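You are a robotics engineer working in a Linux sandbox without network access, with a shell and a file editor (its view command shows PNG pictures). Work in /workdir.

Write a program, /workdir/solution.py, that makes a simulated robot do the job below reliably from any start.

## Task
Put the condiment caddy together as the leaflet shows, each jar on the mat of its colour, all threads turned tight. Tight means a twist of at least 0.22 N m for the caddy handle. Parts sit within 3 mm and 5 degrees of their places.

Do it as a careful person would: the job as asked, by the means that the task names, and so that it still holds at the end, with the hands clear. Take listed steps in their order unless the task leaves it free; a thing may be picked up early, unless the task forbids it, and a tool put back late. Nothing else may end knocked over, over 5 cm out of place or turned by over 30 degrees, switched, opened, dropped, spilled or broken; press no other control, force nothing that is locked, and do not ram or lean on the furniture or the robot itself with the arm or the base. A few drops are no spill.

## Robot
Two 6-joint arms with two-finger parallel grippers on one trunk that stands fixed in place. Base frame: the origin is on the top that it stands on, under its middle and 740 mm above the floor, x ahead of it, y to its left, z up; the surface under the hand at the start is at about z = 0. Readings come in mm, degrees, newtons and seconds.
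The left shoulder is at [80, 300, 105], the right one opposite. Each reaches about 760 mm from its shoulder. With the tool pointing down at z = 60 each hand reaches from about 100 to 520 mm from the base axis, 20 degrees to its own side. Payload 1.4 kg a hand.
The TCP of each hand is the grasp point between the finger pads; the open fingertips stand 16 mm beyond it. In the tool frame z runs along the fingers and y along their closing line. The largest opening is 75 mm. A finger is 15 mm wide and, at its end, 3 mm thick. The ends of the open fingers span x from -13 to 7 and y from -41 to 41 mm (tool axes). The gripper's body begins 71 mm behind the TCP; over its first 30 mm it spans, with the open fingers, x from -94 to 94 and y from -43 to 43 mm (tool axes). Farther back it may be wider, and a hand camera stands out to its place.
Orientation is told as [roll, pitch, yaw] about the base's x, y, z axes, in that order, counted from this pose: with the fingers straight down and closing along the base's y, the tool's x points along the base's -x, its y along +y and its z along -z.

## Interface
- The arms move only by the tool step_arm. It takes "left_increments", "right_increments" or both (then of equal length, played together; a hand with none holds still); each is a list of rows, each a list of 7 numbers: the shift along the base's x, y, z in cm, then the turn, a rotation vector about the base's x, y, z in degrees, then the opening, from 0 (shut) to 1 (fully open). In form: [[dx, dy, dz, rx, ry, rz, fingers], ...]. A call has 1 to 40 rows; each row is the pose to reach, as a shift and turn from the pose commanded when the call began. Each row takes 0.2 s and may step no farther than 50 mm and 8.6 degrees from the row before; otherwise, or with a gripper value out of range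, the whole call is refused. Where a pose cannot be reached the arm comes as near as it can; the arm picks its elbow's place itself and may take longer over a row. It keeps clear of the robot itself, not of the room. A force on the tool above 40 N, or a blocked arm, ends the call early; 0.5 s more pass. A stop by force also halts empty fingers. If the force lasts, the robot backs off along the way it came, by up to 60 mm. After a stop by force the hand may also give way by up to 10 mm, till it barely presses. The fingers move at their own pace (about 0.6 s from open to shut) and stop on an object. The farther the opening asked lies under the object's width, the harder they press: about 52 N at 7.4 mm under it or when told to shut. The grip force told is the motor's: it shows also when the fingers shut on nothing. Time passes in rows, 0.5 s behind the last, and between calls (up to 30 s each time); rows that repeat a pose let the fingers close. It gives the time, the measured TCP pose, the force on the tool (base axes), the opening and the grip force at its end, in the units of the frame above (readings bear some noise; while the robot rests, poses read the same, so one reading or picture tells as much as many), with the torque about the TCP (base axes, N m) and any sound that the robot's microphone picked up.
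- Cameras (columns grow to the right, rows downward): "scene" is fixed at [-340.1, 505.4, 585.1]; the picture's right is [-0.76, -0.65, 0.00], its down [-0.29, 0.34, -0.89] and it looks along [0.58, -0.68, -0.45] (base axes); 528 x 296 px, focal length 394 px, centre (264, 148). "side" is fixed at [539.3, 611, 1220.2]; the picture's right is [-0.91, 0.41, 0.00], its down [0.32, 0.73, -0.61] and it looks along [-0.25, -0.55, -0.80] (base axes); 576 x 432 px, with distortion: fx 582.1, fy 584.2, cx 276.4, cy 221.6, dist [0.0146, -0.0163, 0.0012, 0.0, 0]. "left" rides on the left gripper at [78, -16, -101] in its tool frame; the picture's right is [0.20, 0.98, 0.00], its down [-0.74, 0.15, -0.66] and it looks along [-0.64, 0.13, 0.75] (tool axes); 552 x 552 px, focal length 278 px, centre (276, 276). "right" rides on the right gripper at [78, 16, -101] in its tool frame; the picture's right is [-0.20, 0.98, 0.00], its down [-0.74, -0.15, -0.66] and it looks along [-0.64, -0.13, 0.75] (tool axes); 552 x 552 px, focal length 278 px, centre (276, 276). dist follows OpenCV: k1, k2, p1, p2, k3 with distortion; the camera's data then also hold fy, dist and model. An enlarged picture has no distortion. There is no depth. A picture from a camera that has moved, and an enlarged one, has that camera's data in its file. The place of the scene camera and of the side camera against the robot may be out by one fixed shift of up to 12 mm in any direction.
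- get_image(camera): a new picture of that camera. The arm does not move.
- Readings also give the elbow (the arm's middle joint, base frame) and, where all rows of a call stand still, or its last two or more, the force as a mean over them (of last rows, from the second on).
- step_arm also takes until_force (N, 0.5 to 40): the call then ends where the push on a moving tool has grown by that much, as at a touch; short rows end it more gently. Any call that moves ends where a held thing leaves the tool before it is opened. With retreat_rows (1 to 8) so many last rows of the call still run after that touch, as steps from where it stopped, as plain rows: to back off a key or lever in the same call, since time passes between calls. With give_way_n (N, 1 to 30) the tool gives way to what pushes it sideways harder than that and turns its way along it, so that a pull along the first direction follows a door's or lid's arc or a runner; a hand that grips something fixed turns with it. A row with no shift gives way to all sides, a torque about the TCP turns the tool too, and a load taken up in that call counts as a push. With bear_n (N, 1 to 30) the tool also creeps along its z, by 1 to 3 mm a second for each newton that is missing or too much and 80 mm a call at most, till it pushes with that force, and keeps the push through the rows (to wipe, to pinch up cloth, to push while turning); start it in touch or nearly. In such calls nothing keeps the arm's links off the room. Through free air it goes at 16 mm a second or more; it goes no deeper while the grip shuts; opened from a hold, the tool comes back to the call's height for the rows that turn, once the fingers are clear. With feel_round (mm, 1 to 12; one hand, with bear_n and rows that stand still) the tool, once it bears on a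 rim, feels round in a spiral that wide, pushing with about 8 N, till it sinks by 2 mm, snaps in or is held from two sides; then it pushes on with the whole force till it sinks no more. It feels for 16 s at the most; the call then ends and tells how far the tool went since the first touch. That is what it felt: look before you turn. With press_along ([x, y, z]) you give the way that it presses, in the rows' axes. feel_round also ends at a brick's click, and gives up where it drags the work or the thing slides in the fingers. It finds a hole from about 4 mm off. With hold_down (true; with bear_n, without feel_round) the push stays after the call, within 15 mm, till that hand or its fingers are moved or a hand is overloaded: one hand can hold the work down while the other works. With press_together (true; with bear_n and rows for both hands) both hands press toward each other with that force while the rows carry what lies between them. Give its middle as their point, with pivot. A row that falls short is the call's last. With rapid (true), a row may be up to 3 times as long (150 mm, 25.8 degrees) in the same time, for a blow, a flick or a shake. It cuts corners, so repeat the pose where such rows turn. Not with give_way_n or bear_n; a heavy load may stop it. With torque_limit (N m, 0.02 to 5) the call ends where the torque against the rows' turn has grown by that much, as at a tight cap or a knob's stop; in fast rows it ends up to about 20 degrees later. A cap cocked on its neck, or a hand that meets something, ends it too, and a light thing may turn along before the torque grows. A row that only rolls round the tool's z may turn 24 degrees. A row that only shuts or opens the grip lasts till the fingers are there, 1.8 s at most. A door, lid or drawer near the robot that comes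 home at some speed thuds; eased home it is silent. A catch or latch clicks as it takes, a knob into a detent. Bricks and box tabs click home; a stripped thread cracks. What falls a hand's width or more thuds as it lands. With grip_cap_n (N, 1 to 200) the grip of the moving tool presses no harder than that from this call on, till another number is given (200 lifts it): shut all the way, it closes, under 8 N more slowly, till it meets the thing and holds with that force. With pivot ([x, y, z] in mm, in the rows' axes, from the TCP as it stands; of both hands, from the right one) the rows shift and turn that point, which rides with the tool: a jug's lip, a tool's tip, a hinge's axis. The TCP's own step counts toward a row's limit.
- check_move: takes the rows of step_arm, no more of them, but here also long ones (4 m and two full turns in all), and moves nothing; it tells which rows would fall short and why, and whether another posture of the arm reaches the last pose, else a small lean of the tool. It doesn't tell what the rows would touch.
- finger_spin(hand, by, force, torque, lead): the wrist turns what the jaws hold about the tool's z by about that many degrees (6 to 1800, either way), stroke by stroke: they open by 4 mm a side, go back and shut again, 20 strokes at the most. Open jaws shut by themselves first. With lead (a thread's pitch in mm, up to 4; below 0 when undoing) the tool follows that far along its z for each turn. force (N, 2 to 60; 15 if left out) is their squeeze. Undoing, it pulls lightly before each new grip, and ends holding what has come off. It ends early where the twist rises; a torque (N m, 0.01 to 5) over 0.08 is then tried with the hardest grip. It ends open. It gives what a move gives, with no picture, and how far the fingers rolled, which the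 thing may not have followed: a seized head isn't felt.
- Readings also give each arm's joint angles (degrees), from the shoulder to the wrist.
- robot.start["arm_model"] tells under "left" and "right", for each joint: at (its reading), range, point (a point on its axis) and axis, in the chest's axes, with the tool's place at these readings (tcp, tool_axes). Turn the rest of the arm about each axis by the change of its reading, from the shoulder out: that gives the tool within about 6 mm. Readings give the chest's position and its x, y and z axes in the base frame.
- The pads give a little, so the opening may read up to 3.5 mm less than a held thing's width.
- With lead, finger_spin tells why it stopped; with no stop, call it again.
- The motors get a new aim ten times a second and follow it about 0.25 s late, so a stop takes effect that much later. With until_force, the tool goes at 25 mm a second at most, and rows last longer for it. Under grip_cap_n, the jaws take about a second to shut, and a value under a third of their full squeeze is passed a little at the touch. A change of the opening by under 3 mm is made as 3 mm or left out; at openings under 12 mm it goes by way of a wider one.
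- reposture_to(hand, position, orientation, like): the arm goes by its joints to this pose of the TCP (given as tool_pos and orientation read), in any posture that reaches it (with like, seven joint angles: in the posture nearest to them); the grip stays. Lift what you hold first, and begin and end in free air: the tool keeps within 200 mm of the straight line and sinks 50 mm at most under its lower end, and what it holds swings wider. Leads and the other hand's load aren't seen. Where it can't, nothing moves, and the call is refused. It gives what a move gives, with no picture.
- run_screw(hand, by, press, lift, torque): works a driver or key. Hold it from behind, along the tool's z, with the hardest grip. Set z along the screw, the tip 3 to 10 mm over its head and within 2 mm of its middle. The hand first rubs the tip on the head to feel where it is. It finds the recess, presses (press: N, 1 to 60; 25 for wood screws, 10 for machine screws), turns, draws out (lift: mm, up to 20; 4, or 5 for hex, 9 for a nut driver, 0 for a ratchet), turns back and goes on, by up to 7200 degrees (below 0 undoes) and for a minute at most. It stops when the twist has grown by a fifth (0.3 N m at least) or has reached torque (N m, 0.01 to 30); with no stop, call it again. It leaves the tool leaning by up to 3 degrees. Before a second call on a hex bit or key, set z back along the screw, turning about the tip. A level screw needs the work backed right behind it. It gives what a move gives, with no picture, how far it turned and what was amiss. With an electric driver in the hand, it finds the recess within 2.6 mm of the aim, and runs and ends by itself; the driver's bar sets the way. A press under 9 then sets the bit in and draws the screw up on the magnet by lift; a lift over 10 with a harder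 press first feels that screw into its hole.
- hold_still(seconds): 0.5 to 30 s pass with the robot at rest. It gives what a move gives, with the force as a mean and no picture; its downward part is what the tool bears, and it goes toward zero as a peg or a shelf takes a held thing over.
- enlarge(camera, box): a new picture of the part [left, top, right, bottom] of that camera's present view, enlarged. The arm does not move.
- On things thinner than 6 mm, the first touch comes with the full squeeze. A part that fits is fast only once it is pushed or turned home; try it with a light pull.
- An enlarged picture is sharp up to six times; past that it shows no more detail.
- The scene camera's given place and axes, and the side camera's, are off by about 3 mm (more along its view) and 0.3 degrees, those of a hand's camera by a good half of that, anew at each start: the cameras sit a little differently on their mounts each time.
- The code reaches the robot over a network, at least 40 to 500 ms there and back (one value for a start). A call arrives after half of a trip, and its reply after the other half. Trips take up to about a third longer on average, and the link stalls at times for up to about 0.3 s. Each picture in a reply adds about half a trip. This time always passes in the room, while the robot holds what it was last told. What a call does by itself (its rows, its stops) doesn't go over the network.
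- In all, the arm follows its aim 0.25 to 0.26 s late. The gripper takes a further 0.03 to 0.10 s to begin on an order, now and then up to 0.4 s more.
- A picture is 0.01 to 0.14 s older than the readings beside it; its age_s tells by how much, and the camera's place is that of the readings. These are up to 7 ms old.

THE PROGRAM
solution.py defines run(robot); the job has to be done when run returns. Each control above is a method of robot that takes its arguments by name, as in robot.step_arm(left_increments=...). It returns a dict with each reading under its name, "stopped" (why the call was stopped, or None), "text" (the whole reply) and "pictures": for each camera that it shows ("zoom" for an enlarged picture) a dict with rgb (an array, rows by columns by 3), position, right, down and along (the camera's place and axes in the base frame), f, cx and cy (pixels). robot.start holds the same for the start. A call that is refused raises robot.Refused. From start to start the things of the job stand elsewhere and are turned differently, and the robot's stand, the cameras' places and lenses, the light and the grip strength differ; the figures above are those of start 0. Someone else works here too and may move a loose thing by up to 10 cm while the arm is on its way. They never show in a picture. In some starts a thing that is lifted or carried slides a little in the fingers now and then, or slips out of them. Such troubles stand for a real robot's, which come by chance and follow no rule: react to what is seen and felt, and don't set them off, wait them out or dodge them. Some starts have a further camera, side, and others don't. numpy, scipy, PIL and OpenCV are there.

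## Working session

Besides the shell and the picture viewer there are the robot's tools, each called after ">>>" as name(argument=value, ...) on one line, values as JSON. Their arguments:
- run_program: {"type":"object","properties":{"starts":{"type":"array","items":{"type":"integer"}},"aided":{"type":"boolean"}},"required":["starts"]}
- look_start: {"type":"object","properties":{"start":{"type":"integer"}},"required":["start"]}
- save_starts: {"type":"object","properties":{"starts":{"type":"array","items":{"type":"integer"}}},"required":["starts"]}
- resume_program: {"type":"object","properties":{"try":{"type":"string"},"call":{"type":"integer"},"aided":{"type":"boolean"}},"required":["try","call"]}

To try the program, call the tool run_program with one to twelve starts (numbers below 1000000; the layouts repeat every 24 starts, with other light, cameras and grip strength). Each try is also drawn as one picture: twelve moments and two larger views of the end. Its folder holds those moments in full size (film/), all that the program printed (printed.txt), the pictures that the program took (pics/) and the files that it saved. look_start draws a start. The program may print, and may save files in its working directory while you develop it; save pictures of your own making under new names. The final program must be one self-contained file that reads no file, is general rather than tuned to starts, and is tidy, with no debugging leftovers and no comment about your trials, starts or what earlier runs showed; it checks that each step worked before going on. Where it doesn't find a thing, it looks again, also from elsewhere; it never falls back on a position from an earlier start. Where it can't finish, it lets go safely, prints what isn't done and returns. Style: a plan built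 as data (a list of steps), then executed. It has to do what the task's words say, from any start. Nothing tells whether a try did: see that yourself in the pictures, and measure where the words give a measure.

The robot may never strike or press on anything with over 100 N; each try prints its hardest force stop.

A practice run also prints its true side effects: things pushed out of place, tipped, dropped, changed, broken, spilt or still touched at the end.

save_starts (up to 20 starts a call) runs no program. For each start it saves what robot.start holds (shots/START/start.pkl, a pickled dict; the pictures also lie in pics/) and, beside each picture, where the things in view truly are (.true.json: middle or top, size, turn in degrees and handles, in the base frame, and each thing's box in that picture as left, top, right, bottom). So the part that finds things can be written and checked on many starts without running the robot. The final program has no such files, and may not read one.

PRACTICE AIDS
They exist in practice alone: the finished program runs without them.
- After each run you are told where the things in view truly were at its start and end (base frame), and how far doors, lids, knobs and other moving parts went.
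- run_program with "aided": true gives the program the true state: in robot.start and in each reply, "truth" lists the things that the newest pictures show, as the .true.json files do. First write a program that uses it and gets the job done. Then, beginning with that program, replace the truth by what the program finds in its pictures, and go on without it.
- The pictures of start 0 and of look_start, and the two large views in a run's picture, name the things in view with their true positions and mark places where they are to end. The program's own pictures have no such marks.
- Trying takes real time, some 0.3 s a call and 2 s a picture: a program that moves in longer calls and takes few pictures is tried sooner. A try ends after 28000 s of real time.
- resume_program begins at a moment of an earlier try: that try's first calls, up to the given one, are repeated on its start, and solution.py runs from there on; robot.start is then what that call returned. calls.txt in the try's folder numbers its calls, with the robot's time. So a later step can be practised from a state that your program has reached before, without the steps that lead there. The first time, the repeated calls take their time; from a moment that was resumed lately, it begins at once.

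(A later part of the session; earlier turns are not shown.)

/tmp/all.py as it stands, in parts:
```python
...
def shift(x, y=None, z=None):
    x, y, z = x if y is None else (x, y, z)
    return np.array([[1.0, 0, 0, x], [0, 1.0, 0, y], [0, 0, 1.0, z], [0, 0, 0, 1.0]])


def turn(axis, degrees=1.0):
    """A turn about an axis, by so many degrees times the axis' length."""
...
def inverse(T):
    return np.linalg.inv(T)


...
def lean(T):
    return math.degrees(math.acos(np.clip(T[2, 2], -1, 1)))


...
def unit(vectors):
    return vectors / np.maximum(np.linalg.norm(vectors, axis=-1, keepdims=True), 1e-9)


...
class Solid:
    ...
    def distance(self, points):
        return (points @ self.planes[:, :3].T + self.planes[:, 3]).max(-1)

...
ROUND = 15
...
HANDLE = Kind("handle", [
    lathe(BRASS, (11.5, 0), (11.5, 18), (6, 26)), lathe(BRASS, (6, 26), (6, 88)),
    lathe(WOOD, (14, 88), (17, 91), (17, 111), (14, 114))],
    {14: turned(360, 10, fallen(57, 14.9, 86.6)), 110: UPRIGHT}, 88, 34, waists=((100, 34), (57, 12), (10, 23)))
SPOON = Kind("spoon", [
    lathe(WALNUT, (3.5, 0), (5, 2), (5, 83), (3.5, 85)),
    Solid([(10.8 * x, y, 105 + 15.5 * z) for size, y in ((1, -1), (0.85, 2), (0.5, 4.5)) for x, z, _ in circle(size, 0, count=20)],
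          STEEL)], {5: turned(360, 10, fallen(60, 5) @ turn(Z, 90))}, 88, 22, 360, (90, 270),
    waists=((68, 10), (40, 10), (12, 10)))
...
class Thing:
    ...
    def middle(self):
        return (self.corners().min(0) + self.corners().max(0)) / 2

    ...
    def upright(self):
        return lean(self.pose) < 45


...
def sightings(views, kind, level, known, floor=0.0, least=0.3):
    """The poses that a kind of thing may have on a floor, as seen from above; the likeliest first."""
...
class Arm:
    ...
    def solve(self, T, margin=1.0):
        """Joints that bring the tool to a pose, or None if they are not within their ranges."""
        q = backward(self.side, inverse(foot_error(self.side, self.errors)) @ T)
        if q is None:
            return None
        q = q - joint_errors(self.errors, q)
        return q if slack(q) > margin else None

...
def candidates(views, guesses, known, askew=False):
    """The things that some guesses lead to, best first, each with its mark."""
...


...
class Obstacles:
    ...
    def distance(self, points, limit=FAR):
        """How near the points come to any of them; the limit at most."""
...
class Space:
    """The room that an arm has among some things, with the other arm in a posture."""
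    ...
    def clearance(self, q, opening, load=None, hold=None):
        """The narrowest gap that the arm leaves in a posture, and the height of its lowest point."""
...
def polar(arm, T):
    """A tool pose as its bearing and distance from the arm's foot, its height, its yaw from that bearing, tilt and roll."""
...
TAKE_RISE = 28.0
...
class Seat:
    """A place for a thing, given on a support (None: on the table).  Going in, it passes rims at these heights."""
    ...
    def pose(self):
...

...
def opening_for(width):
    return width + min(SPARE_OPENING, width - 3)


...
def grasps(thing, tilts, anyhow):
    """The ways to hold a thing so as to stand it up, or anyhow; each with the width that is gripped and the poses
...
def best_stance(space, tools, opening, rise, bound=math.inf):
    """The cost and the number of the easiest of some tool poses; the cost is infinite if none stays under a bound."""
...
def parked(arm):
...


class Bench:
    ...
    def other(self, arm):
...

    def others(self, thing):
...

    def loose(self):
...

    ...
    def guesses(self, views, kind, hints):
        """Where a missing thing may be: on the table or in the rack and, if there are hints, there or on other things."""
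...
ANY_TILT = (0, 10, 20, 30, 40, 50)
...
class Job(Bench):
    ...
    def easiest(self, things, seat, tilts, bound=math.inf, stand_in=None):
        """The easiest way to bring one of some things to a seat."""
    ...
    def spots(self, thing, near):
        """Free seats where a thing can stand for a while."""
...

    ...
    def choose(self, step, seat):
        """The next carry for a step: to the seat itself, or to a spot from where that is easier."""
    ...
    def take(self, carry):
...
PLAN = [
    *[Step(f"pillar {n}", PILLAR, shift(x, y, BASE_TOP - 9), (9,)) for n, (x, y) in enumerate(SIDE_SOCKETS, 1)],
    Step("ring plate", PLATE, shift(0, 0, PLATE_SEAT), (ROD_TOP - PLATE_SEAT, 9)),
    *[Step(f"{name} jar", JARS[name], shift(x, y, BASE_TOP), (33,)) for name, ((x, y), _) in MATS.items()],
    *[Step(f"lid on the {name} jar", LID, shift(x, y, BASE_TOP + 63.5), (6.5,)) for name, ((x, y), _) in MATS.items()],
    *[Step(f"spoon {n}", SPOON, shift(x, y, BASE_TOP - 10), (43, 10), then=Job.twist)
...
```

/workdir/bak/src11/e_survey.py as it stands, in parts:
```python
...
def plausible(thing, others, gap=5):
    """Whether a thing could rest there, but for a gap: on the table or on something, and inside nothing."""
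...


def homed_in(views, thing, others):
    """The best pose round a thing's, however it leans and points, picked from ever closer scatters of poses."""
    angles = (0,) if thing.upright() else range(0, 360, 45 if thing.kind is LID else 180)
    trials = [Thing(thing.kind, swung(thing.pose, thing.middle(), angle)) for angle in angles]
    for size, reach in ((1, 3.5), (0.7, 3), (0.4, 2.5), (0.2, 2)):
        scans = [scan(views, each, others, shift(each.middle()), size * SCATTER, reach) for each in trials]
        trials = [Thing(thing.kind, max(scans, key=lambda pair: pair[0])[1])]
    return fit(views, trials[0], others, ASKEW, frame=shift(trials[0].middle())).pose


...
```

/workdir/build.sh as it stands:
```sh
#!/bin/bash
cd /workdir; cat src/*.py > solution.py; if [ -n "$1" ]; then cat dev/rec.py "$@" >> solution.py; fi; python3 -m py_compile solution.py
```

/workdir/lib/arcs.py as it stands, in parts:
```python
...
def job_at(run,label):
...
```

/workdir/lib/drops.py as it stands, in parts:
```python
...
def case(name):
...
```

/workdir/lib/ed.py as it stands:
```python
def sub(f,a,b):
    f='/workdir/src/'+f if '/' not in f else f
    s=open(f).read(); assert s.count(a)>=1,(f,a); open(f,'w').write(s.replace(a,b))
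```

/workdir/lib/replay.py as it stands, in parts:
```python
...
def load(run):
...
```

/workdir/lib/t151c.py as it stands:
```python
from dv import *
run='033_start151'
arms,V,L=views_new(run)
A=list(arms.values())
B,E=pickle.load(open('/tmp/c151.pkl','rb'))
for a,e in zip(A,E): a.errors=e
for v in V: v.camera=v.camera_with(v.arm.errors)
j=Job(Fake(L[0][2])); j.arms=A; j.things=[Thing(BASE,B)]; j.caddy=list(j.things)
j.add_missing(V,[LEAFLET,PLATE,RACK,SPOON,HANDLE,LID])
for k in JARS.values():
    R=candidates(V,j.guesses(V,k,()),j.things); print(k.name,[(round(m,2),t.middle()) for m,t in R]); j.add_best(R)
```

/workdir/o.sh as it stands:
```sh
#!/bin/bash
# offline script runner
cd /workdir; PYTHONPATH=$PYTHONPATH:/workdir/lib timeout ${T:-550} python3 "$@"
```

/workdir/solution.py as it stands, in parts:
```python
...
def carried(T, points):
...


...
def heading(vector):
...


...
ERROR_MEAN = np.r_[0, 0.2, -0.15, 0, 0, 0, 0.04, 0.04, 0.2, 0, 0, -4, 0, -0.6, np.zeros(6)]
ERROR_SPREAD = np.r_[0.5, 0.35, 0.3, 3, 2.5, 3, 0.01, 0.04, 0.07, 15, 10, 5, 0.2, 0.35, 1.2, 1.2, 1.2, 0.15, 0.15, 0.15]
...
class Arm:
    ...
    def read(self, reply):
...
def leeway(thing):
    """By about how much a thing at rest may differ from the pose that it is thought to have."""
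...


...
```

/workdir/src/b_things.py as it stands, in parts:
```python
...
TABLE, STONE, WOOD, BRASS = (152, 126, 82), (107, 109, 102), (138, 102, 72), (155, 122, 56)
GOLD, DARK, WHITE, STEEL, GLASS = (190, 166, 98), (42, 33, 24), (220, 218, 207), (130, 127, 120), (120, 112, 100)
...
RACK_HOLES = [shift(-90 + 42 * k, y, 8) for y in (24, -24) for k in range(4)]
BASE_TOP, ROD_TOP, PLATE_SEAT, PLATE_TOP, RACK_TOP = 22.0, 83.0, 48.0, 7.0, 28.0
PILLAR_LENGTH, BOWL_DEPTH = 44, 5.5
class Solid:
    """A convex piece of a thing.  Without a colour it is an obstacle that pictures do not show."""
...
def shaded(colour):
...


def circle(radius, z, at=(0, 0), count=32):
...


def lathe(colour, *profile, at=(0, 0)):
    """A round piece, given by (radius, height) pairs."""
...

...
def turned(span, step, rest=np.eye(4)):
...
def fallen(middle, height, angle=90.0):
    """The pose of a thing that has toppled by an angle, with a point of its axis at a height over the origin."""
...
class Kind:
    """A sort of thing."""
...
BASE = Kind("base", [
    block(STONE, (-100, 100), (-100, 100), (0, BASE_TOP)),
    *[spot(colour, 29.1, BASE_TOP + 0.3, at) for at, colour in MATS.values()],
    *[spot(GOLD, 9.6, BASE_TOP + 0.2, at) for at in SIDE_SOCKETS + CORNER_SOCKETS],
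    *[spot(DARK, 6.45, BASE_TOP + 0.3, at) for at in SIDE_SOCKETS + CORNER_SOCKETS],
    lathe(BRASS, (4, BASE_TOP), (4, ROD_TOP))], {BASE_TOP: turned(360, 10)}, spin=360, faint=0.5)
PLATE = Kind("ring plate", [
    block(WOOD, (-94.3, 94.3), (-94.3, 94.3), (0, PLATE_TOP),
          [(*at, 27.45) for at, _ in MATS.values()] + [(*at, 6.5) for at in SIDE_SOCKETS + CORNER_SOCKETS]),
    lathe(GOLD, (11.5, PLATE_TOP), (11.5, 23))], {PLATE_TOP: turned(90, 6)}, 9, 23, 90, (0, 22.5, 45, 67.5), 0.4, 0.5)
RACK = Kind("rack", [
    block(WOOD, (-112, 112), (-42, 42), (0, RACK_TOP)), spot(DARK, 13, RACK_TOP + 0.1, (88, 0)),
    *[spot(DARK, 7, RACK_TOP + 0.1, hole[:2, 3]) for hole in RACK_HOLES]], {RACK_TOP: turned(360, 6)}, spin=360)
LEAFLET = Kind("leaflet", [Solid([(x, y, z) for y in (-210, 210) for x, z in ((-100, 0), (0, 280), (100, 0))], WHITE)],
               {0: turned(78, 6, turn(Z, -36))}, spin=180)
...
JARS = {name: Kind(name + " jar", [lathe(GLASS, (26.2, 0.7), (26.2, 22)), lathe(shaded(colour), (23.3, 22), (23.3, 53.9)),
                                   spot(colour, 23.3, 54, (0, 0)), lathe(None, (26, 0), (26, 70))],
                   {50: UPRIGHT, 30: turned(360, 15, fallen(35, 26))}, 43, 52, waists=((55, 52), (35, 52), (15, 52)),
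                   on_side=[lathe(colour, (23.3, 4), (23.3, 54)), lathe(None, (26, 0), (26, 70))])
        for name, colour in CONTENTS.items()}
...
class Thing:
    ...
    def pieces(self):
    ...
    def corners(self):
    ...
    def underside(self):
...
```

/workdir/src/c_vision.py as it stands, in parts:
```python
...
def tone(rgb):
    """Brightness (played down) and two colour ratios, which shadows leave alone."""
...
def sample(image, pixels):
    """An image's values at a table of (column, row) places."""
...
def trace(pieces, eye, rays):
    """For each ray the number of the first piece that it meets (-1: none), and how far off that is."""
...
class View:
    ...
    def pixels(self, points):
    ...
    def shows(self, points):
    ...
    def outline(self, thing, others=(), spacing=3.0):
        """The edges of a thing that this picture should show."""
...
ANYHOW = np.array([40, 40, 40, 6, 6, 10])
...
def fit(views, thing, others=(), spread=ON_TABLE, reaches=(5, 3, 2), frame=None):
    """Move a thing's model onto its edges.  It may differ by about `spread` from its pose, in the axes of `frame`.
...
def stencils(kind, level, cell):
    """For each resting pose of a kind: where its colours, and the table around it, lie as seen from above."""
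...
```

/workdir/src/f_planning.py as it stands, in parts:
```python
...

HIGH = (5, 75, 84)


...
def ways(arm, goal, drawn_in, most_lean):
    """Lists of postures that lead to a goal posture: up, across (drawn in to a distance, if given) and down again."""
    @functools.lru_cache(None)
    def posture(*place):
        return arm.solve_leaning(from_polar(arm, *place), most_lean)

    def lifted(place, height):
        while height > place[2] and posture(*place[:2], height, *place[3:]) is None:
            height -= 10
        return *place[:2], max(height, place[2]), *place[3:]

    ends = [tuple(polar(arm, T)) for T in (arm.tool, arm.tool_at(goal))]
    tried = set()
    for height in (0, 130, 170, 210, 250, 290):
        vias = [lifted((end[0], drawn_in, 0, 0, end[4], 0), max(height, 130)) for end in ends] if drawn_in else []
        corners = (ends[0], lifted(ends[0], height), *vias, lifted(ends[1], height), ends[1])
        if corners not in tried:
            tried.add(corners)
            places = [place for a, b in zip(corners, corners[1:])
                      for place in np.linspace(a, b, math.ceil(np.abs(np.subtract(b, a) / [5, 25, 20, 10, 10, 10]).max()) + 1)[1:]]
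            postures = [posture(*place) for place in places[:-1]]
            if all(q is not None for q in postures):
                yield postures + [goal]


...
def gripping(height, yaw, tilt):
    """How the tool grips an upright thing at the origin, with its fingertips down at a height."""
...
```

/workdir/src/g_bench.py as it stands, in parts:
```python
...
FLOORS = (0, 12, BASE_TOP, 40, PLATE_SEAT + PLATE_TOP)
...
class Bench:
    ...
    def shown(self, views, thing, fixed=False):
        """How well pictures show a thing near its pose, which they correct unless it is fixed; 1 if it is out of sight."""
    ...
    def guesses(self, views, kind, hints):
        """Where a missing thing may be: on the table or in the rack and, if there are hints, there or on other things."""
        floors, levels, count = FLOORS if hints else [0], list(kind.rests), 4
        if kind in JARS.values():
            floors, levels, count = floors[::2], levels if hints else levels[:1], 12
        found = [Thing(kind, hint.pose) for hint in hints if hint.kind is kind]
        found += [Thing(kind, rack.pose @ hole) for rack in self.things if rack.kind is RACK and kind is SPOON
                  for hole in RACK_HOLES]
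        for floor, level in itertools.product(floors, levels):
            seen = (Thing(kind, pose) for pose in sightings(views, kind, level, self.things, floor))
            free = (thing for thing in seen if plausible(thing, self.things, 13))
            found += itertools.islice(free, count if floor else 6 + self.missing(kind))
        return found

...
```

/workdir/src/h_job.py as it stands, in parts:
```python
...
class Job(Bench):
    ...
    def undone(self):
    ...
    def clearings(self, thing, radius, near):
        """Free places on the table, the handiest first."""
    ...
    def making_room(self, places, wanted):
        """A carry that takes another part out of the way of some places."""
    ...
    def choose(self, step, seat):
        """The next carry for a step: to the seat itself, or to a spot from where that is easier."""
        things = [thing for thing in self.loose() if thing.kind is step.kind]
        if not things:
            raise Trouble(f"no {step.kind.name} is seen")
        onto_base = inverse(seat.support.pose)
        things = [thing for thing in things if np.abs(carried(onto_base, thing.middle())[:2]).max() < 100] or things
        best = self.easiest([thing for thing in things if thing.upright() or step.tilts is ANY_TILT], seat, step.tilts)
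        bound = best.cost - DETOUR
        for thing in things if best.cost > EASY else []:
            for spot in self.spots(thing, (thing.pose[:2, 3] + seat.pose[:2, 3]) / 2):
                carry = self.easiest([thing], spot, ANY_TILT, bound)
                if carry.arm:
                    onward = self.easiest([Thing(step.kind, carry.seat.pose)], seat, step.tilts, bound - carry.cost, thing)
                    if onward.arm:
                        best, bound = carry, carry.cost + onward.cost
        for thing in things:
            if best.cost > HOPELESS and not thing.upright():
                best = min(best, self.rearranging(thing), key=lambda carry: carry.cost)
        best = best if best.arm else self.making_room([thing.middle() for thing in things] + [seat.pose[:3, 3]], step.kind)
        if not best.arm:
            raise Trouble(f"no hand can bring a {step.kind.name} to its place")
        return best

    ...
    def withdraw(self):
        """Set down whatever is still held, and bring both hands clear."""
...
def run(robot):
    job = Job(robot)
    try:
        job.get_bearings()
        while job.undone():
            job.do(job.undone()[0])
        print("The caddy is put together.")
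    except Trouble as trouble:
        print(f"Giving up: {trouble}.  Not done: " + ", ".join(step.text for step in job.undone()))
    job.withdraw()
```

View /workdir/pics/m1.png

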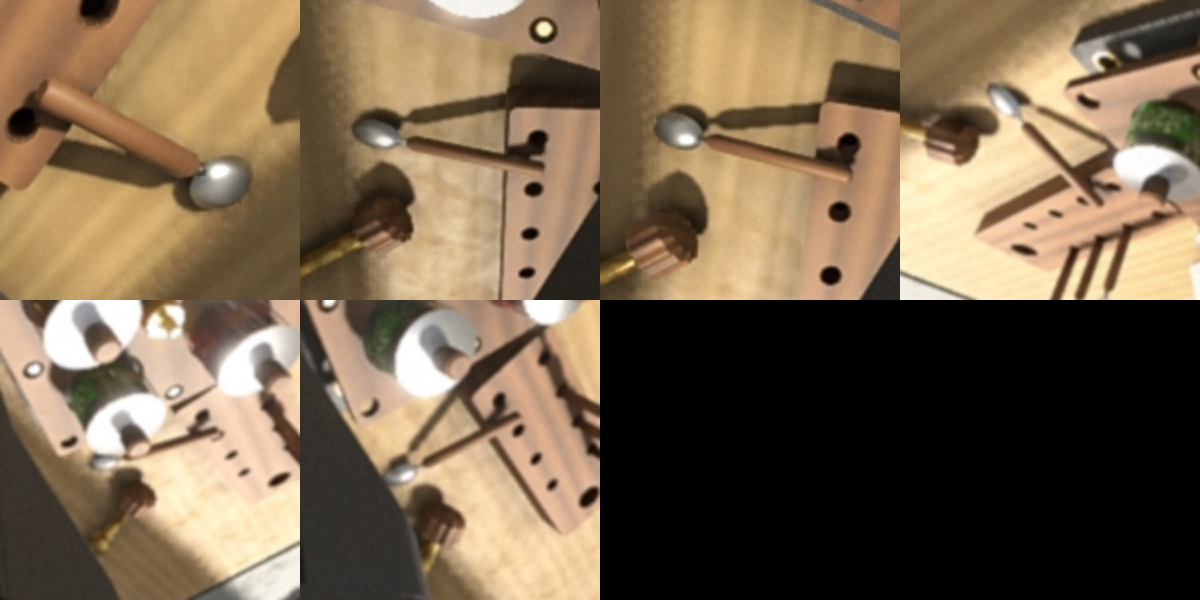

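```bash
cd /workdir; cat lib/drops.py lib/find2.py; cat both.sh; grep -E "DROPPED|LANDED|CARRY|TROUBLE|FAILED|  \+ " runs/033_start148/log.txt | sed -n '/DROPPED/,$p' | cut -c1-150 | head -32
```

```text
from dv import *
import re,os
TN={'ring plate':'ring plate','pillar':'brass pillar','lid':'jar lid','spoon':'condiment spoon','red jar':'chilli flake jar','white jar':'sugar jar','brown jar':'fish sauce jar'}
def build(run,span=70):
    """cases of a stress run, as small pickles"""
    L=pickle.load(open(f'/workdir/runs/{run}/rec.pkl','rb')); sn=pickle.load(open(f'/workdir/runs/{run}/snaps.pkl','rb'))
    log=open(f'/workdir/runs/{run}/log.txt').read()
    for n,s in sn.items():
        d=pickle.loads(s)
        if d['label']!='dropped': continue
        k=[a['load'] for a in d['arms'] if a['load'] is not None][0]
        ends=[int(m) for m in re.findall(r'\[(\d+)\] (?:CARRY|TROUBLE no|FAILED)',log) if int(m)>n]
        end=ends[0] if ends else max(L)
        state=None; shots=[]; truth=[]
        for m in range(n,end+1):
            r=L[m][2]
            if 'left_tool_pos' in r: state={a:b for a,b in r.items() if a not in('pictures','truth')}
            for c,p in r['pictures'].items(): shots.append((m,c,p,state))
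            for t in r.get('truth') or []:
                if m>n+1: truth=[x for x in truth if np.linalg.norm(np.subtract(x['centre'],t['centre']))>8]+[t]
        os.makedirs('/workdir/cases',exist_ok=True)
        pickle.dump(dict(snap=d,k=k,shots=shots,truth=truth),open(f'/workdir/cases/{run}_{n}.pkl','wb'))
def case(name):
    c=pickle.load(open(f'/workdir/cases/{name}.pkl','rb')); d=c['snap']
    job=Job(Fake({'text':'',**c['shots'][0][3]})); job.things=[Thing(KINDS[k],p) for k,p in d['things']]; job.caddy=[job.things[i] for i in d['caddy']]
    for a,s in zip(job.arms,d['arms']): a.errors=s['errors']
    lost=job.things.pop(c['k']); V=[]
    for m,cam,p,state in c['shots']:
        a=job.arms[cam=='right']; a.read({'text':'',**state}); v=View(a,{**p,'rgb':cv2.imdecode(p['rgb'],1)[:,:,::-1]}); v.n=m; V.append(v)
    tr=[t for t in c['truth'] if t['name']==TN.get(lost.kind.name) and all(np.linalg.norm(o.middle()-t['centre'])>9 for o in job.things if o.kind is lost.kind)]
    return job,lost,V,(tr[0] if tr else None)
def names(): return sorted(os.path.basename(f)[:-4] for f in glob.glob('/workdir/cases/*.pkl'))
if __name__=='__main__':
    for r in sys.argv[1:]: build(os.path.basename(r))
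from drops import *
def run(name):
    job,lost,V,tr=case(name); kind=lost.kind; t0=time.time()
    if KF and KF not in kind.name: return
    V=V[:9]
    hints=[lost]+[Thing(kind,job.caddy[0].pose@p.seat) for p in PLAN if p.kind is kind and all(apart(job.caddy[0].pose@p.seat,t.pose)>10 for t in job.caddy if t.kind is kind)][:1]
    G=job.guesses(V,kind,hints); t1=time.time()
    R=candidates(V,G,job.things,True); out=[]; seen=[]
    for m,t in R:
        if all(np.linalg.norm(t.middle()-s)>5 for s in seen):
            seen.append(t.middle()); out.append(('T' if tr and np.linalg.norm(t.middle()-tr['centre'])<6 else 'f')+'%.2f'%m+str(t.middle().round().astype(int))+'l%d'%lean(t.pose))
    print(name[4:],kind.name[:5],tr and (tr['tilt'],tr['centre']),len(V),'v %.0f+%.0fs'%(t1-t0,time.time()-t1),*out[:3],flush=True)
if __name__=='__main__':
    KF=sys.argv[2]
    N=[n for n in names() if any(a in n for a in sys.argv[3:])]
    for n in N[int(sys.argv[1])::2]: run(n)
#!/bin/bash
s=$1; shift; (./o.sh $s 0 "$@" > /tmp/o1 2>&1 & ./o.sh $s 1 "$@" > /tmp/o2 2>&1; wait); cat /tmp/o1 /tmp/o2
[519] DROPPED spoon from [ 462.8 -128.9  145. ] rel base [ 24. 122.] w0
[519] LANDED condiment spoon [407.0, -242.0, 5.0] rel [131.  56.   6.] tilt 90
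[519] TROUBLE dropped
[534]    + spoon [ 408.2 -240.7    6.4] -101 90 err [1.2 1.3 1.4] tilt 90 yaw 179
[534] CARRY spoon 3  r 4.8 [ 401. -448.] [367.  21.  31.  -0.] [442. -32.  30.   0.] 
[552] TROUBLE no hand can bring a spoon to its place
[574]    + spoon [ 408.2 -240.6    7.9] -101 90 err [1.2 1.4 2.9] tilt 90 yaw 179
[574] TROUBLE no hand can bring a spoon to its place
[596]    + spoon [ 407.9 -240.6    7.7] -101 90 err [0.9 1.4 2.7] tilt 90 yaw 179
[596] TROUBLE no hand can bring a spoon to its place
[618]    + spoon [ 408.1 -240.7    7.6] -101 90 err [1.1 1.3 2.6] tilt 90 yaw 179
[618] TROUBLE no hand can bring a spoon to its place
[640]    + spoon [ 408.  -240.     7.2] -100 90 err [1.  2.  2.2] tilt 90 yaw 180
[640] TROUBLE no hand can bring a spoon to its place
[662]    + spoon [ 408.  -240.2    7.5] -100 90 err [1.  1.8 2.5] tilt 90 yaw 180
[662] TROUBLE no hand can bring a spoon to its place
[662] TROUBLE spoon 4 has been tried too often
[662] FAILED spoon 4
[663] CARRY handle  r 3.6 [ 380. -256.] [418. -10.  25.  -0.] [222.   3.  21.  -0.] spot [ 183. -323.]
[681] CARRY handle  r 9.9 [ 182. -320.] [226.   2. -20.   0.] [367.  -1.  70.  -0.] spot [150.  60.]
[700] CARRY handle  r 3.0 [153.  67.] [374.  -1.  30.   0.] [329.   3.  30.   0.] 
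```

```bash
cd /workdir; cat > lib/t148.py <<'E'
from arcs import *
run='033_start148'
j=job_at(run,'spoon 4'); B=j.caddy[0].pose
sp=[t for t in j.loose() if t.kind is SPOON][0]
print((inverse(B)@sp.pose)[:3,3],(inverse(B)@sp.pose)[:3,2],[(t.kind.name,t.middle().round()) for t in j.loose()],[(inverse(B)@t.pose)[:2,3].round() for t in j.caddy if t.kind is SPOON])
for drop in range(4):
    for arm in j.arms:
        space=Space(arm,j.others(sp),j.other(arm),parked(j.other(arm))); best=[]
        for hold,width,poses in grasps(sp,ANY_TILT,True):
            tool=poses[0]@inverse(hold); q=arm.solve(tool)
            if q is not None: best.append((min(space.clearance(q,opening_for(width))),best_stance(space,[tool],opening_for(width),TAKE_RISE)[0],inverse(hold)[2,3],*polar(arm,tool)[3:]))
        best.sort(reverse=True); print(drop,arm.name,len(best),np.array(best[:2]),sum(b[1]<99 for b in best))
    last=[t for t in j.caddy if t.kind is SPOON][-1:]
    for t in last: j.things.remove(t); j.caddy.remove(t)
E
./o.sh lib/t148.py
```

```text
[150.4 113.9   7.5] [-0.3 -1.   0. ] [('rack', array([ 379., -412.,   15.])), ('handle', array([ 437., -264.,   16.])), ('spoon', array([ 408., -241.,    6.]))] [array([82., 82.]), array([ 82., -82.]), array([-82.,  83.])]
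0 left 17 [[ -8.    inf  73.7  46.8  45.  -12. ]
 [ -8.9   inf  46.2  45.   50.  -12. ]] 0
0 right 181 [[ -3.1   inf  40.1 -20.4  -0.  -22. ]
 [ -3.4   inf  14.1 -18.4  15.   -0. ]] 0
1 left 17 [[ -8.    inf  73.7  46.8  45.  -12. ]
 [ -8.9   inf  46.2  45.   50.  -12. ]] 0
1 right 181 [[ -3.1   inf  40.1 -20.4  -0.  -22. ]
 [ -3.4   inf  14.1 -18.4  15.   -0. ]] 0
2 left 17 [[ -8.    inf  73.7  46.8  45.  -12. ]
 [ -8.9   inf  46.2  45.   50.  -12. ]] 0
2 right 181 [[ -3.1   inf  40.1 -20.4  -0.  -22. ]
 [ -3.4   inf  14.1 -18.4  15.   -0. ]] 0
3 left 17 [[ -8.    inf  73.7  46.8  45.  -12. ]
 [ -8.9   inf  46.2  45.   50.  -12. ]] 0
3 right 181 [[ -1.6   inf  67.4 -22.   -5.  -22. ]
 [ -2.1   inf  68.1 -22.   -0.  -22. ]] 0
```

```bash
cd /workdir; cat > lib/t148b.py <<'E'
from arcs import *
run='033_start148'
j=job_at(run,'spoon 4'); B=j.caddy[0].pose
sp=[t for t in j.loose() if t.kind is SPOON][0]; h=[t for t in j.loose() if t.kind is HANDLE][0]
step=PLAN[-2]; seat=Seat(j.caddy[0], step.seat, step.rims, ROUND, True)
places=[sp.middle(),seat.pose[:3,3]]; print(places,Obstacles([h]).distance(np.array(places),90))
for spot in j.spots(h,h.pose[:2,3]):
    c=j.easiest([h],spot,ANY_TILT); print(spot.pose[:2,3],min(math.dist(spot.pose[:3,3], place) for place in places),c.cost)
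j.things.remove(h); t0=time.time()
try:
    c=j.choose(step,seat); print(c.cost,c.seat.pose[:3,3],lean(c.seat.pose))
except Trouble as t: print(t)
print(time.time()-t0)
E
./o.sh lib/t148b.py
```

```text
[array([ 408.2, -240.7,    6.4]), array([248.6, -42.8,  12.1])] 11.760594278921946
[ 240. -330.] 190.4917892689225 inf
[ 180. -270.] 230.1177956876988 inf
[ 180. -180.] 153.87157714326545 inf
[150. -90.] 109.99382239539659 inf
[360.  90.] 173.7538826439728 inf
[270.  90.] 135.0602604494864 inf
[150.   0.] 108.18440555274896 inf
[180.  90.] 149.97378494760585 inf
16.142854859313086 [ 355.8 -404.9    9.1] 0.4281158006390623
115.0841007232666
```

```bash
cd /workdir; ls cases | wc -l; ls cases | cut -c1-3 | sort | uniq -c; ./o.sh lib/drops.py runs/033_start145 runs/033_start146 runs/033_start152 runs/033_start126; cat > /tmp/e3.py <<'E'
import sys; sys.path.insert(0,'/workdir/lib')
from ed import sub
sub('src/e_survey.py','''def homed_in(views, thing, others):''','''def resting(thing, others, slopes):
    """A lying thing at the first of some slopes at which it could roughly rest there, in a list; an upright one as it is."""
    middle, across = shift(thing.middle()), unit(np.cross(Z, thing.pose[:3, 2]))
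    trials = (Thing(thing.kind, middle @ turn(across, slope) @ inverse(middle) @ thing.pose)
              for slope in ([0] if thing.upright() else slopes))
    return list(itertools.islice((each for each in trials if plausible(each, others, 13)), 1))


def homed_in(views, thing, others):''')
sub('src/g_bench.py','''        floors, levels, count = FLOORS if hints else [0], list(kind.rests), 4
''','''        floors, levels, count = FLOORS if hints else [0], list(kind.rests), 4
        slopes = (0, 20, -20) if hints and kind in (SPOON, HANDLE) else (0,)
''')
sub('src/g_bench.py','''            seen = (Thing(kind, pose) for pose in sightings(views, kind, level, self.things, floor))
            free = (thing for thing in seen if plausible(thing, self.things, 13))
''','''            free = (thing for pose in sightings(views, kind, level, self.things, floor)
                    for thing in resting(Thing(kind, pose), self.things, slopes))
''')
E
python3 /tmp/e3.py; ./both.sh lib/find2.py spoon 033_
```

```text
99
     34 026
     52 030
     13 031
start126_449 spoon (90, [385.0, 441.0, 5.0]) 7 v 6+90s T0.61[385 442   6]l88
start145_386 spoon (109, [302.0, -234.0, 21.0]) 9 v 5+138s T0.63[ 301 -234   20]l109 f0.29[547 145   3]l88 f0.27[466  10  47]l88
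start146_508 spoon (103, [175.0, 75.0, 15.0]) 7 v 6+154s T0.65[175  77  16]l102
start152_340 spoon (0, [399.0, -36.0, 72.0]) 7 v 6+91s T0.57[399 -35  72]l0 f0.29[ 501 -258   12]l95 f0.26[ 505 -255    5]l90
start126_493 spoon (90, [390.0, 404.0, 5.0]) 9 v 7+75s T0.56[390 405   3]l87
start146_468 spoon (0, [396.0, 73.0, 72.0]) 7 v 4+107s T0.53[397  73  72]l2
start146_579 spoon (90, [183.0, -9.0, 5.0]) 9 v 6+182s T0.63[182  -7   5]l90
start152_404 spoon (90, [177.0, -86.0, 5.0]) 7 v 7+101s T0.72[176 -86   7]l88 f0.37[ 349 -268   69]l0
```

```bash
cd /workdir; cat > lib/t145c.py <<'E'
from drops import *
job,lost,V,tr=case('033_start145_386'); V=V[:9]
G=[g for g in job.guesses(V,SPOON,[lost]) if np.linalg.norm(g.middle()-tr['centre'])<30]
m,t=candidates(V,G,job.things,True)[0]; print(m,t.middle(),lean(t.pose))
job.things=[x for x in job.things if x.kind is not SPOON]+[t]
for step in PLAN[-5:-4]:
    seat=Seat(job.caddy[0], step.seat, step.rims, ROUND, True); t0=time.time()
    try:
        c=job.choose(step,seat); print(c.thing.kind.name,c.arm.name,c.cost,c.seat.pose[:3,3],lean(c.seat.pose),c.width,polar(c.arm,c.take@inverse(c.hold)))
    except Trouble as e: print(e)
    print(time.time()-t0)
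E
./o.sh lib/t145c.py
```

```text
0.6293104504639248 [ 301.1 -233.5   19.6] 109.81639977138201
spoon right 14.017842907315902 [311.8  44.5  11.8] 0.20403660813563887 10 [ 16.1 236.6  18.6 -17.8  45.   -0. ]
22.799145936965942
```

```bash
cd /workdir; ./build.sh; python3 - <<'E'
import ast,re
s=open('solution.py').read(); t=ast.parse(s)
names=set()
for n in ast.walk(t):
    if isinstance(n,(ast.FunctionDef,ast.ClassDef)): names.add(n.name)
for n in t.body:
    if isinstance(n,ast.Assign):
        for x in ast.walk(n.targets[0]):
            if isinstance(x,ast.Name): names.add(x.id)
    if isinstance(n,(ast.Import,ast.ImportFrom)):
        for a in n.names: names.add(a.asname or a.name)
for n in ast.walk(t):
    if isinstance(n,ast.Attribute) and isinstance(n.ctx,ast.Store): names.add(n.attr)
for n in sorted(names):
    if len(re.findall(r'\b'+n+r'\b',s))<2: print('unused',n)
for f in ast.walk(t):
    if isinstance(f,ast.FunctionDef):
        loads={x.id for x in ast.walk(f) if isinstance(x,ast.Name) and isinstance(x.ctx,ast.Load)}
        st={x.id for x in ast.walk(f) if isinstance(x,ast.Name) and isinstance(x.ctx,ast.Store)}|{a.arg for a in f.args.args}
        for v in st-loads-{'_','self'}: print('unused local',f.name,v)
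L=s.split('\n'); print(len(L))
for i,l in enumerate(L,1):
    if len(l)>120: print(i,len(l),l)
E
```

```text
unused run
1966
315 122     lathe(BRASS, (3.5, 0), (5, 2.5), (5, 9)), lathe(BRASS, (9, 9), (9, 35)), lathe(BRASS, (5, 35), (5, 41.5), (3.5, 44))],
321 122 JARS = {name: Kind(name + " jar", [lathe(GLASS, (26.2, 0.7), (26.2, 22)), lathe(shaded(colour), (23.3, 22), (23.3, 53.9)),
332 131     Solid([(10.8 * x, y, 105 + 15.5 * z) for size, y in ((1, -1), (0.85, 2), (0.5, 4.5)) for x, z, _ in circle(size, 0, count=20)],
489 122         change = sample(self.tone, pixels - reach * outline.normals) - sample(self.tone, pixels + reach * outline.normals)
629 122     size = max(np.linalg.norm(carried(kind.rests[level][0], solid.corners)[:, :2], axis=1).max() for solid in kind.solids)
657 125     scores = np.array([fft.irfft2(sum(spectra[colour] * fft.rfft2(mask[::-1, ::-1], size) for colour, mask in masks.items()),
820 124         result = fit([view], Thing(BASE, pose), spread=ANYHOW, reaches=(12, 8, 5, 3, 2), frame=pose @ shift(0, 0, BASE_TOP))
845 123     start = np.r_[np.ravel([(arm.errors - ERROR_MEAN) / ERROR_SPREAD for arm in arms]), first[:2, 3], heading(first[:, 0])]
901 125     return thing.underside() < gap or Obstacles([each for each in others if each.kind is not LEAFLET]).distance(points) < gap
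905 125     """A lying thing at the first of some slopes at which it could roughly rest there, in a list; an upright one as it is."""
923 129     """How clearly pictures show a thing, from 0 to 0.8.  Each of its materials has to show; what is hidden counts against it."""
961 125             free = view.shows(glass) & (trace(jar.pieces()[:1], view.camera[:3, 3], unit(glass - view.camera[:3, 3]))[0] < 0)
962 122             marks += list(np.abs(sample(cv2.Laplacian(view.tone[..., 0], cv2.CV_32F), view.pixels(glass)[None]))[0, free])
1094 124     """A tool pose as its bearing and distance from the arm's foot, its height, its yaw from that bearing, tilt and roll."""
1126 131                       for place in np.linspace(a, b, math.ceil(np.abs(np.subtract(b, a) / [5, 25, 20, 10, 10, 10]).max()) + 1)[1:]]
1147 122     families = [ways(arm, goal, drawn_in, 10 if load in JARS.values() else 30) for drawn_in in (None, 330, 240, 170, 120)]
1231 121         yield inverse(shift(thing.middle()) @ gripping(-6, heading(end[:3, 2]) + 90, tilt)) @ pose, PILLAR_LENGTH, [pose]
1297 121         cost, number = best_stance(space, [pose @ inverse(hold) for pose in poses], opening_for(width), TAKE_RISE, bound)
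1436 123         """How well pictures show a thing near its pose, which they correct unless it is fixed; 1 if it is out of sight."""
1440 125         quality = max((fit([view], seen, others, np.minimum(leeway(thing), 2), (3, 2)).quality for view in views), default=1)
1446 122         """Where a missing thing may be: on the table or in the rack and, if there are hints, there or on other things."""
1517 124         """Find some things anew, starting where they were and where they were to go, and see what they have knocked off."""
1527 123         knocked = [part for part in self.caddy if part.kind in exposed and self.shown(views, part, True) < part.kind.faint]
1681 123             return [Seat(None, shift(x, y, 0)) for x, y in self.clearings(thing, 135 if thing.kind is PLATE else 25, near)]
1683 123         seats = [Seat(rack, hole, (RACK_TOP - hole[2, 3],)) for rack in others if rack.kind is RACK for hole in RACK_HOLES]
1692 124         for (x, y), yaw in itertools.product(self.clearings(thing, 60, (300, thing.pose[1, 3] / 2))[:3], range(0, 360, 45)):
1724 123                     onward = self.easiest([Thing(step.kind, carry.seat.pose)], seat, step.tilts, bound - carry.cost, thing)
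1730 123         best = best if best.arm else self.making_room([thing.middle() for thing in things] + [seat.pose[:3, 3]], step.kind)
```

```bash
cd /workdir; cp solution.py /tmp/before.py; cat > /tmp/e4.py <<'E'
import sys; sys.path.insert(0,'/workdir/lib')
from ed import sub
sub('b_things.py','''    lathe(BRASS, (3.5, 0), (5, 2.5), (5, 9)), lathe(BRASS, (9, 9), (9, 35)), lathe(BRASS, (5, 35), (5, 41.5), (3.5, 44))],
''','''    lathe(BRASS, (3.5, 0), (5, 2.5), (5, 9)), lathe(BRASS, (9, 9), (9, 35)),
    lathe(BRASS, (5, 35), (5, 41.5), (3.5, 44))],
''')
sub('b_things.py','''JARS = {name: Kind(name + " jar", [lathe(GLASS, (26.2, 0.7), (26.2, 22)), lathe(shaded(colour), (23.3, 22), (23.3, 53.9)),
                                   spot(colour, 23.3, 54, (0, 0)), lathe(None, (26, 0), (26, 70))],
''','''JARS = {name: Kind(name + " jar",
                   [lathe(GLASS, (26.2, 0.7), (26.2, 22)), lathe(shaded(colour), (23.3, 22), (23.3, 53.9)),
                    spot(colour, 23.3, 54, (0, 0)), lathe(None, (26, 0), (26, 70))],
''')
sub('b_things.py','''    Solid([(10.8 * x, y, 105 + 15.5 * z) for size, y in ((1, -1), (0.85, 2), (0.5, 4.5)) for x, z, _ in circle(size, 0, count=20)],
          STEEL)], {5: turned(360, 10, fallen(60, 5) @ turn(Z, 90))}, 88, 22, 360, (90, 270),
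    waists=((68, 10), (40, 10), (12, 10)))
''','''    Solid([(10.8 * x, y, 105 + 15.5 * z) for size, y in ((1, -1), (0.85, 2), (0.5, 4.5))
           for x, z, _ in circle(size, 0, count=20)], STEEL)],
    {5: turned(360, 10, fallen(60, 5) @ turn(Z, 90))}, 88, 22, 360, (90, 270), waists=((68, 10), (40, 10), (12, 10)))
''')
sub('c_vision.py','''        change = sample(self.tone, pixels - reach * outline.normals) - sample(self.tone, pixels + reach * outline.normals)
''','''        outward = reach * outline.normals
        change = sample(self.tone, pixels - outward) - sample(self.tone, pixels + outward)
''')
sub('c_vision.py','''    size = max(np.linalg.norm(carried(kind.rests[level][0], solid.corners)[:, :2], axis=1).max() for solid in kind.solids)
''','''    size = np.linalg.norm(Thing(kind, kind.rests[level][0]).corners()[:, :2], axis=1).max()
''')
sub('c_vision.py','''    scores = np.array([fft.irfft2(sum(spectra[colour] * fft.rfft2(mask[::-1, ::-1], size) for colour, mask in masks.items()),
                                  size)[margin:, margin:] for masks in stencils(kind, level, cell)])
''','''    products = (sum(spectra[colour] * fft.rfft2(mask[::-1, ::-1], size) for colour, mask in masks.items())
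                for masks in stencils(kind, level, cell))
    scores = np.array([fft.irfft2(product, size)[margin:, margin:] for product in products])
''')
sub('e_survey.py','''        result = fit([view], Thing(BASE, pose), spread=ANYHOW, reaches=(12, 8, 5, 3, 2), frame=pose @ shift(0, 0, BASE_TOP))
''','''        result = fit([view], Thing(BASE, pose), (), ANYHOW, (12, 8, 5, 3, 2), pose @ shift(0, 0, BASE_TOP))
''')
sub('e_survey.py','''    start = np.r_[np.ravel([(arm.errors - ERROR_MEAN) / ERROR_SPREAD for arm in arms]), first[:2, 3], heading(first[:, 0])]
    values = least_squares(misses, start, method="lm", ftol=1e-5).x
''','''    so_far = np.ravel([(arm.errors - ERROR_MEAN) / ERROR_SPREAD for arm in arms])
    values = least_squares(misses, np.r_[so_far, first[:2, 3], heading(first[:, 0])], method="lm", ftol=1e-5).x
''')
sub('e_survey.py','''    return thing.underside() < gap or Obstacles([each for each in others if each.kind is not LEAFLET]).distance(points) < gap
''','''    supports = [each for each in others if each.kind is not LEAFLET]
    return thing.underside() < gap or Obstacles(supports).distance(points) < gap
''')
sub('e_survey.py','''"""A lying thing at the first of some slopes at which it could roughly rest there, in a list; an upright one as it is."""''',
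'''"""A thing as it could roughly rest there, in a list; a lying one may take the first of some slopes that suits."""''')
sub('e_survey.py','''"""How clearly pictures show a thing, from 0 to 0.8.  Each of its materials has to show; what is hidden counts against it."""''',
'''"""How clearly pictures show a thing, from 0 to 0.8.

    Each of its materials has to show, and what is hidden counts against it.
    """''')
sub('e_survey.py','''            free = view.shows(glass) & (trace(jar.pieces()[:1], view.camera[:3, 3], unit(glass - view.camera[:3, 3]))[0] < 0)
            marks += list(np.abs(sample(cv2.Laplacian(view.tone[..., 0], cv2.CV_32F), view.pixels(glass)[None]))[0, free])
''','''            eye, sparkle = view.camera[:3, 3], cv2.Laplacian(view.tone[..., 0], cv2.CV_32F)
            free = view.shows(glass) & (trace(jar.pieces()[:1], eye, unit(glass - eye))[0] < 0)
            marks += list(np.abs(sample(sparkle, view.pixels(glass)[None]))[0, free])
''')
sub('f_planning.py','''"""A tool pose as its bearing and distance from the arm's foot, its height, its yaw from that bearing, tilt and roll."""''',
'''"""A tool pose as bearing and distance from the arm's foot, height, yaw from that bearing, tilt and roll."""''')
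sub('f_planning.py','''            places = [place for a, b in zip(corners, corners[1:])
                      for place in np.linspace(a, b, math.ceil(np.abs(np.subtract(b, a) / [5, 25, 20, 10, 10, 10]).max()) + 1)[1:]]
''','''            counts = np.ceil(np.abs(np.diff(corners, axis=0) / POLAR_STEP).max(1)).astype(int)
            places = [place for a, b, count in zip(corners, corners[1:], counts)
                      for place in np.linspace(a, b, count + 1)[1:]]
''')
sub('f_planning.py','''HIGH = (5, 75, 84)
''','''HIGH = (5, 75, 84)  # shoulder, elbow and wrist that hold the hand high above everything
POLAR_STEP = (5, 25, 20, 10, 10, 10)
''')
sub('f_planning.py','''    families = [ways(arm, goal, drawn_in, 10 if load in JARS.values() else 30) for drawn_in in (None, 330, 240, 170, 120)]
''','''    most_lean = 10 if load in JARS.values() else 30
    families = [ways(arm, goal, drawn_in, most_lean) for drawn_in in (None, 330, 240, 170, 120)]
''')
sub('f_planning.py','''        yield inverse(shift(thing.middle()) @ gripping(-6, heading(end[:3, 2]) + 90, tilt)) @ pose, PILLAR_LENGTH, [pose]
''','''        tool = shift(thing.middle()) @ gripping(-6, heading(end[:3, 2]) + 90, tilt)
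        yield inverse(tool) @ pose, PILLAR_LENGTH, [pose]
''')
sub('f_planning.py','''        cost, number = best_stance(space, [pose @ inverse(hold) for pose in poses], opening_for(width), TAKE_RISE, bound)
''','''        tools = [pose @ inverse(hold) for pose in poses]
        cost, number = best_stance(space, tools, opening_for(width), TAKE_RISE, bound)
''')
sub('g_bench.py','''"""How well pictures show a thing near its pose, which they correct unless it is fixed; 1 if it is out of sight."""''',
'''"""How well pictures show a thing near its pose, which they correct unless it is fixed; 1 if none has it."""''')
sub('g_bench.py','''        quality = max((fit([view], seen, others, np.minimum(leeway(thing), 2), (3, 2)).quality for view in views), default=1)
''','''        spread = np.minimum(leeway(thing), 2)
        quality = max((fit([view], seen, others, spread, (3, 2)).quality for view in views), default=1)
''')
sub('g_bench.py','''"""Where a missing thing may be: on the table or in the rack and, if there are hints, there or on other things."""''',
'''"""Where a missing thing may be: on the table or in the rack; with hints, also there or on other things."""''')
sub('g_bench.py','''"""Find some things anew, starting where they were and where they were to go, and see what they have knocked off."""''',
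'''"""Find some things anew, starting where they were and were to go, and see what they have knocked off."""''')
sub('g_bench.py','''        knocked = [part for part in self.caddy if part.kind in exposed and self.shown(views, part, True) < part.kind.faint]
''','''        knocked = [part for part in self.caddy
                   if part.kind in exposed and self.shown(views, part, True) < part.kind.faint]
''')
sub('h_job.py','''            return [Seat(None, shift(x, y, 0)) for x, y in self.clearings(thing, 135 if thing.kind is PLATE else 25, near)]
''','''            radius = 135 if thing.kind is PLATE else 25
            return [Seat(None, shift(x, y, 0)) for x, y in self.clearings(thing, radius, near)]
''')
sub('h_job.py','''        seats = [Seat(rack, hole, (RACK_TOP - hole[2, 3],)) for rack in others if rack.kind is RACK for hole in RACK_HOLES]
''','''        seats = [Seat(rack, hole, (RACK_TOP - hole[2, 3],))
                 for rack in others if rack.kind is RACK for hole in RACK_HOLES]
''')
sub('h_job.py','''        for (x, y), yaw in itertools.product(self.clearings(thing, 60, (300, thing.pose[1, 3] / 2))[:3], range(0, 360, 45)):
''','''        places = self.clearings(thing, 60, (300, thing.pose[1, 3] / 2))[:3]
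        for (x, y), yaw in itertools.product(places, range(0, 360, 45)):
''')
sub('h_job.py','''                    onward = self.easiest([Thing(step.kind, carry.seat.pose)], seat, step.tilts, bound - carry.cost, thing)
''','''                    there = Thing(step.kind, carry.seat.pose)
                    onward = self.easiest([there], seat, step.tilts, bound - carry.cost, thing)
''')
sub('h_job.py','''        best = best if best.arm else self.making_room([thing.middle() for thing in things] + [seat.pose[:3, 3]], step.kind)
''','''        if not best.arm:
            best = self.making_room([thing.middle() for thing in things] + [seat.pose[:3, 3]], step.kind)
''')
sub('h_job.py','''        print(f"Giving up: {trouble}.  Not done: " + ", ".join(step.text for step in job.undone()))
    job.withdraw()
''','''        print(f"Giving up: {trouble}.  Not done: " + ", ".join(step.text for step in job.undone()))
    finally:
        job.withdraw()
''')
E
python3 /tmp/e4.py; ./build.sh; awk 'length>120' solution.py | wc -l; cat lib/dryall.py | head -50
```

```text
0
import sys; sys.path.insert(0,'/workdir/lib')
from offplan import *
st=pickle.load(open('/workdir/shots/0/start.pkl','rb'))
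for run in sys.argv[2:]:
    print(run); th=snap_things(run); j=job_from(st,[(t.kind.name,t.pose) for t in th]); k=int(sys.argv[1])
    for step in PLAN[:k]:
        t=[t for t in j.loose() if t.kind is step.kind][0]; t.pose=j.caddy[0].pose@step.seat; j.caddy.append(t)
    dry(j,PLAN[k:])
```

```bash
cd /workdir; (./o.sh lib/t151c.py; ./o.sh lib/t145c.py) > /tmp/o1 2>&1 & T=400 ./o.sh lib/dryall.py 0 032_start131 2>&1 | tail -28; wait; cat /tmp/o1; python3 - <<'E'
import sys; sys.path.insert(0,'/workdir/lib')
from drops import *
for n in names():
    c=pickle.load(open(f'/workdir/cases/{n}.pkl','rb')); k=c['snap']['things'][c['k']][0]
    if 'jar' in k:
        job,lost,V,tr=case(n)
        if tr and tr['tilt']>45:
            R=candidates(V[:9],job.guesses(V[:9],lost.kind,[lost]),job.things,True); print(n,tr['centre'],[(round(m,2),t.middle()) for m,t in R[:1]]); break
E
```

```text
032_start131
   pillar 1         r 3.2 [155. -27.  -0.] [226.  -5.   0.]  3.1s 1.2s 
   pillar 2         r 3.9 [352. -21.   0.] [113. -39.   0.]  2.7s 1.0s 
   pillar 3         r 3.5 [412.  -3.  -0.] [271.   5.   0.]  1.7s 1.3s 
   pillar 4         r 6.8 [518.  27.  20.] [186. -19.  20.]  1.1s 1.2s 
   ring plate       r 4.3 [546.  -7.  30.] [188.  32.  30.]  0.9s 1.3s 
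   green jar        r 2.2 [379.  -7.   0.] [141. -16.   0.]  0.9s 0.9s 
   brown jar        r 4.2 [505.  -2.  20.] [166. -33.  20.]  1.2s 1.1s 
   red jar          r 3.4 [457. -33.  10.] [228.  -1.  10.]  1.3s 1.0s 
   white jar        r 2.0 [407.  -8.  10.] [245.  -7.  10.]  0.7s 0.7s 
   lid on the green r 1.5 [394.  -2.   0.] [141.  -1.   0.]  2.9s 1.5s 
   lid on the brown r 1.6 [298.   6.  -0.] [168.  -3.   0.]  2.2s 0.9s 
   lid on the red j r 1.6 [293.   7.   0.] [229.  -1.   0.]  1.2s 1.1s 
   lid on the white r 3.0 [416. -74.   0.] [247.  -7.   0.]  1.3s 1.1s 
   spoon 1          r 7.5 [404.  42.  10.] [164.  -6.  10.]  4.7s 1.2s 
   spoon 2          r 2.9 [432.  46.  20.] [294.   4.  20.]  1.2s 1.2s 
   spoon 3          r 23.4 [351.  32.  30.] [106. -27.  30.]  10.5s 0.6s 
   spoon 4          r 3.4 [377.  37.  10.] [268.  -7.  10.]  0.7s 0.7s 
   handle           r 8.9 [332.  21. -15.] [413.   0.  72.] spot [270.  60.] 13.9s 1.8s 
   handle           r 2.9 [413.   0.  30.] [187.   1.  30.]  0.2s 0.5s 
  total 73s
green jar [(0.46, array([ 117.1, -507.7,   36.8])), (0.26, array([ 119.5, -496.4,   34.9]))]
brown jar [(0.47, array([338.5,   7.2,  35.6]))]
red jar [(0.41, array([ 182.5, -625.6,   35. ])), (0.37, array([ 182.8, -627.4,   34.7])), (0.37, array([ 182.9, -625.4,   34.9]))]
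white jar [(0.5, array([ 461.3, -200. ,   36.5])), (0.49, array([ 459.4, -199.3,   37.3]))]
0.6293104504639248 [ 301.1 -233.5   19.6] 109.81639977138201
spoon right 14.017842907315902 [311.8  44.5  11.8] 0.20403660813563887 10 [ 16.1 236.6  18.6 -17.8  45.   -0. ]
22.384763717651367
026_start28_280 [356.0, 345.0, 26.0] [(0.54, array([355.8, 346.8,  25.8]))]
```

```bash
cd /workdir; ./build.sh; cp -r src bak/src12; cp solution.py bak/solution12.py; tail -22 solution.py
```

```text
PLAN = [
    *[Step(f"pillar {n}", PILLAR, shift(x, y, BASE_TOP - 9), (9,)) for n, (x, y) in enumerate(SIDE_SOCKETS, 1)],
    Step("ring plate", PLATE, shift(0, 0, PLATE_SEAT), (ROD_TOP - PLATE_SEAT, 9)),
    *[Step(f"{name} jar", JARS[name], shift(x, y, BASE_TOP), (33,)) for name, ((x, y), _) in MATS.items()],
    *[Step(f"lid on the {name} jar", LID, shift(x, y, BASE_TOP + 63.5), (6.5,)) for name, ((x, y), _) in MATS.items()],
    *[Step(f"spoon {n}", SPOON, shift(x, y, BASE_TOP - 10), (43, 10), then=Job.twist)
      for n, (x, y) in enumerate(CORNER_SOCKETS, 1)],
    Step("handle", HANDLE, shift(0, 0, ROD_TOP - 8.5), (8.5,), (30,), Job.screw),
]


def run(robot):
    job = Job(robot)
    try:
        job.get_bearings()
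        while job.undone():
            job.do(job.undone()[0])
        print("The caddy is put together.")
    except Trouble as trouble:
        print(f"Giving up: {trouble}.  Not done: " + ", ".join(step.text for step in job.undone()))
    finally:
        job.withdraw()
```

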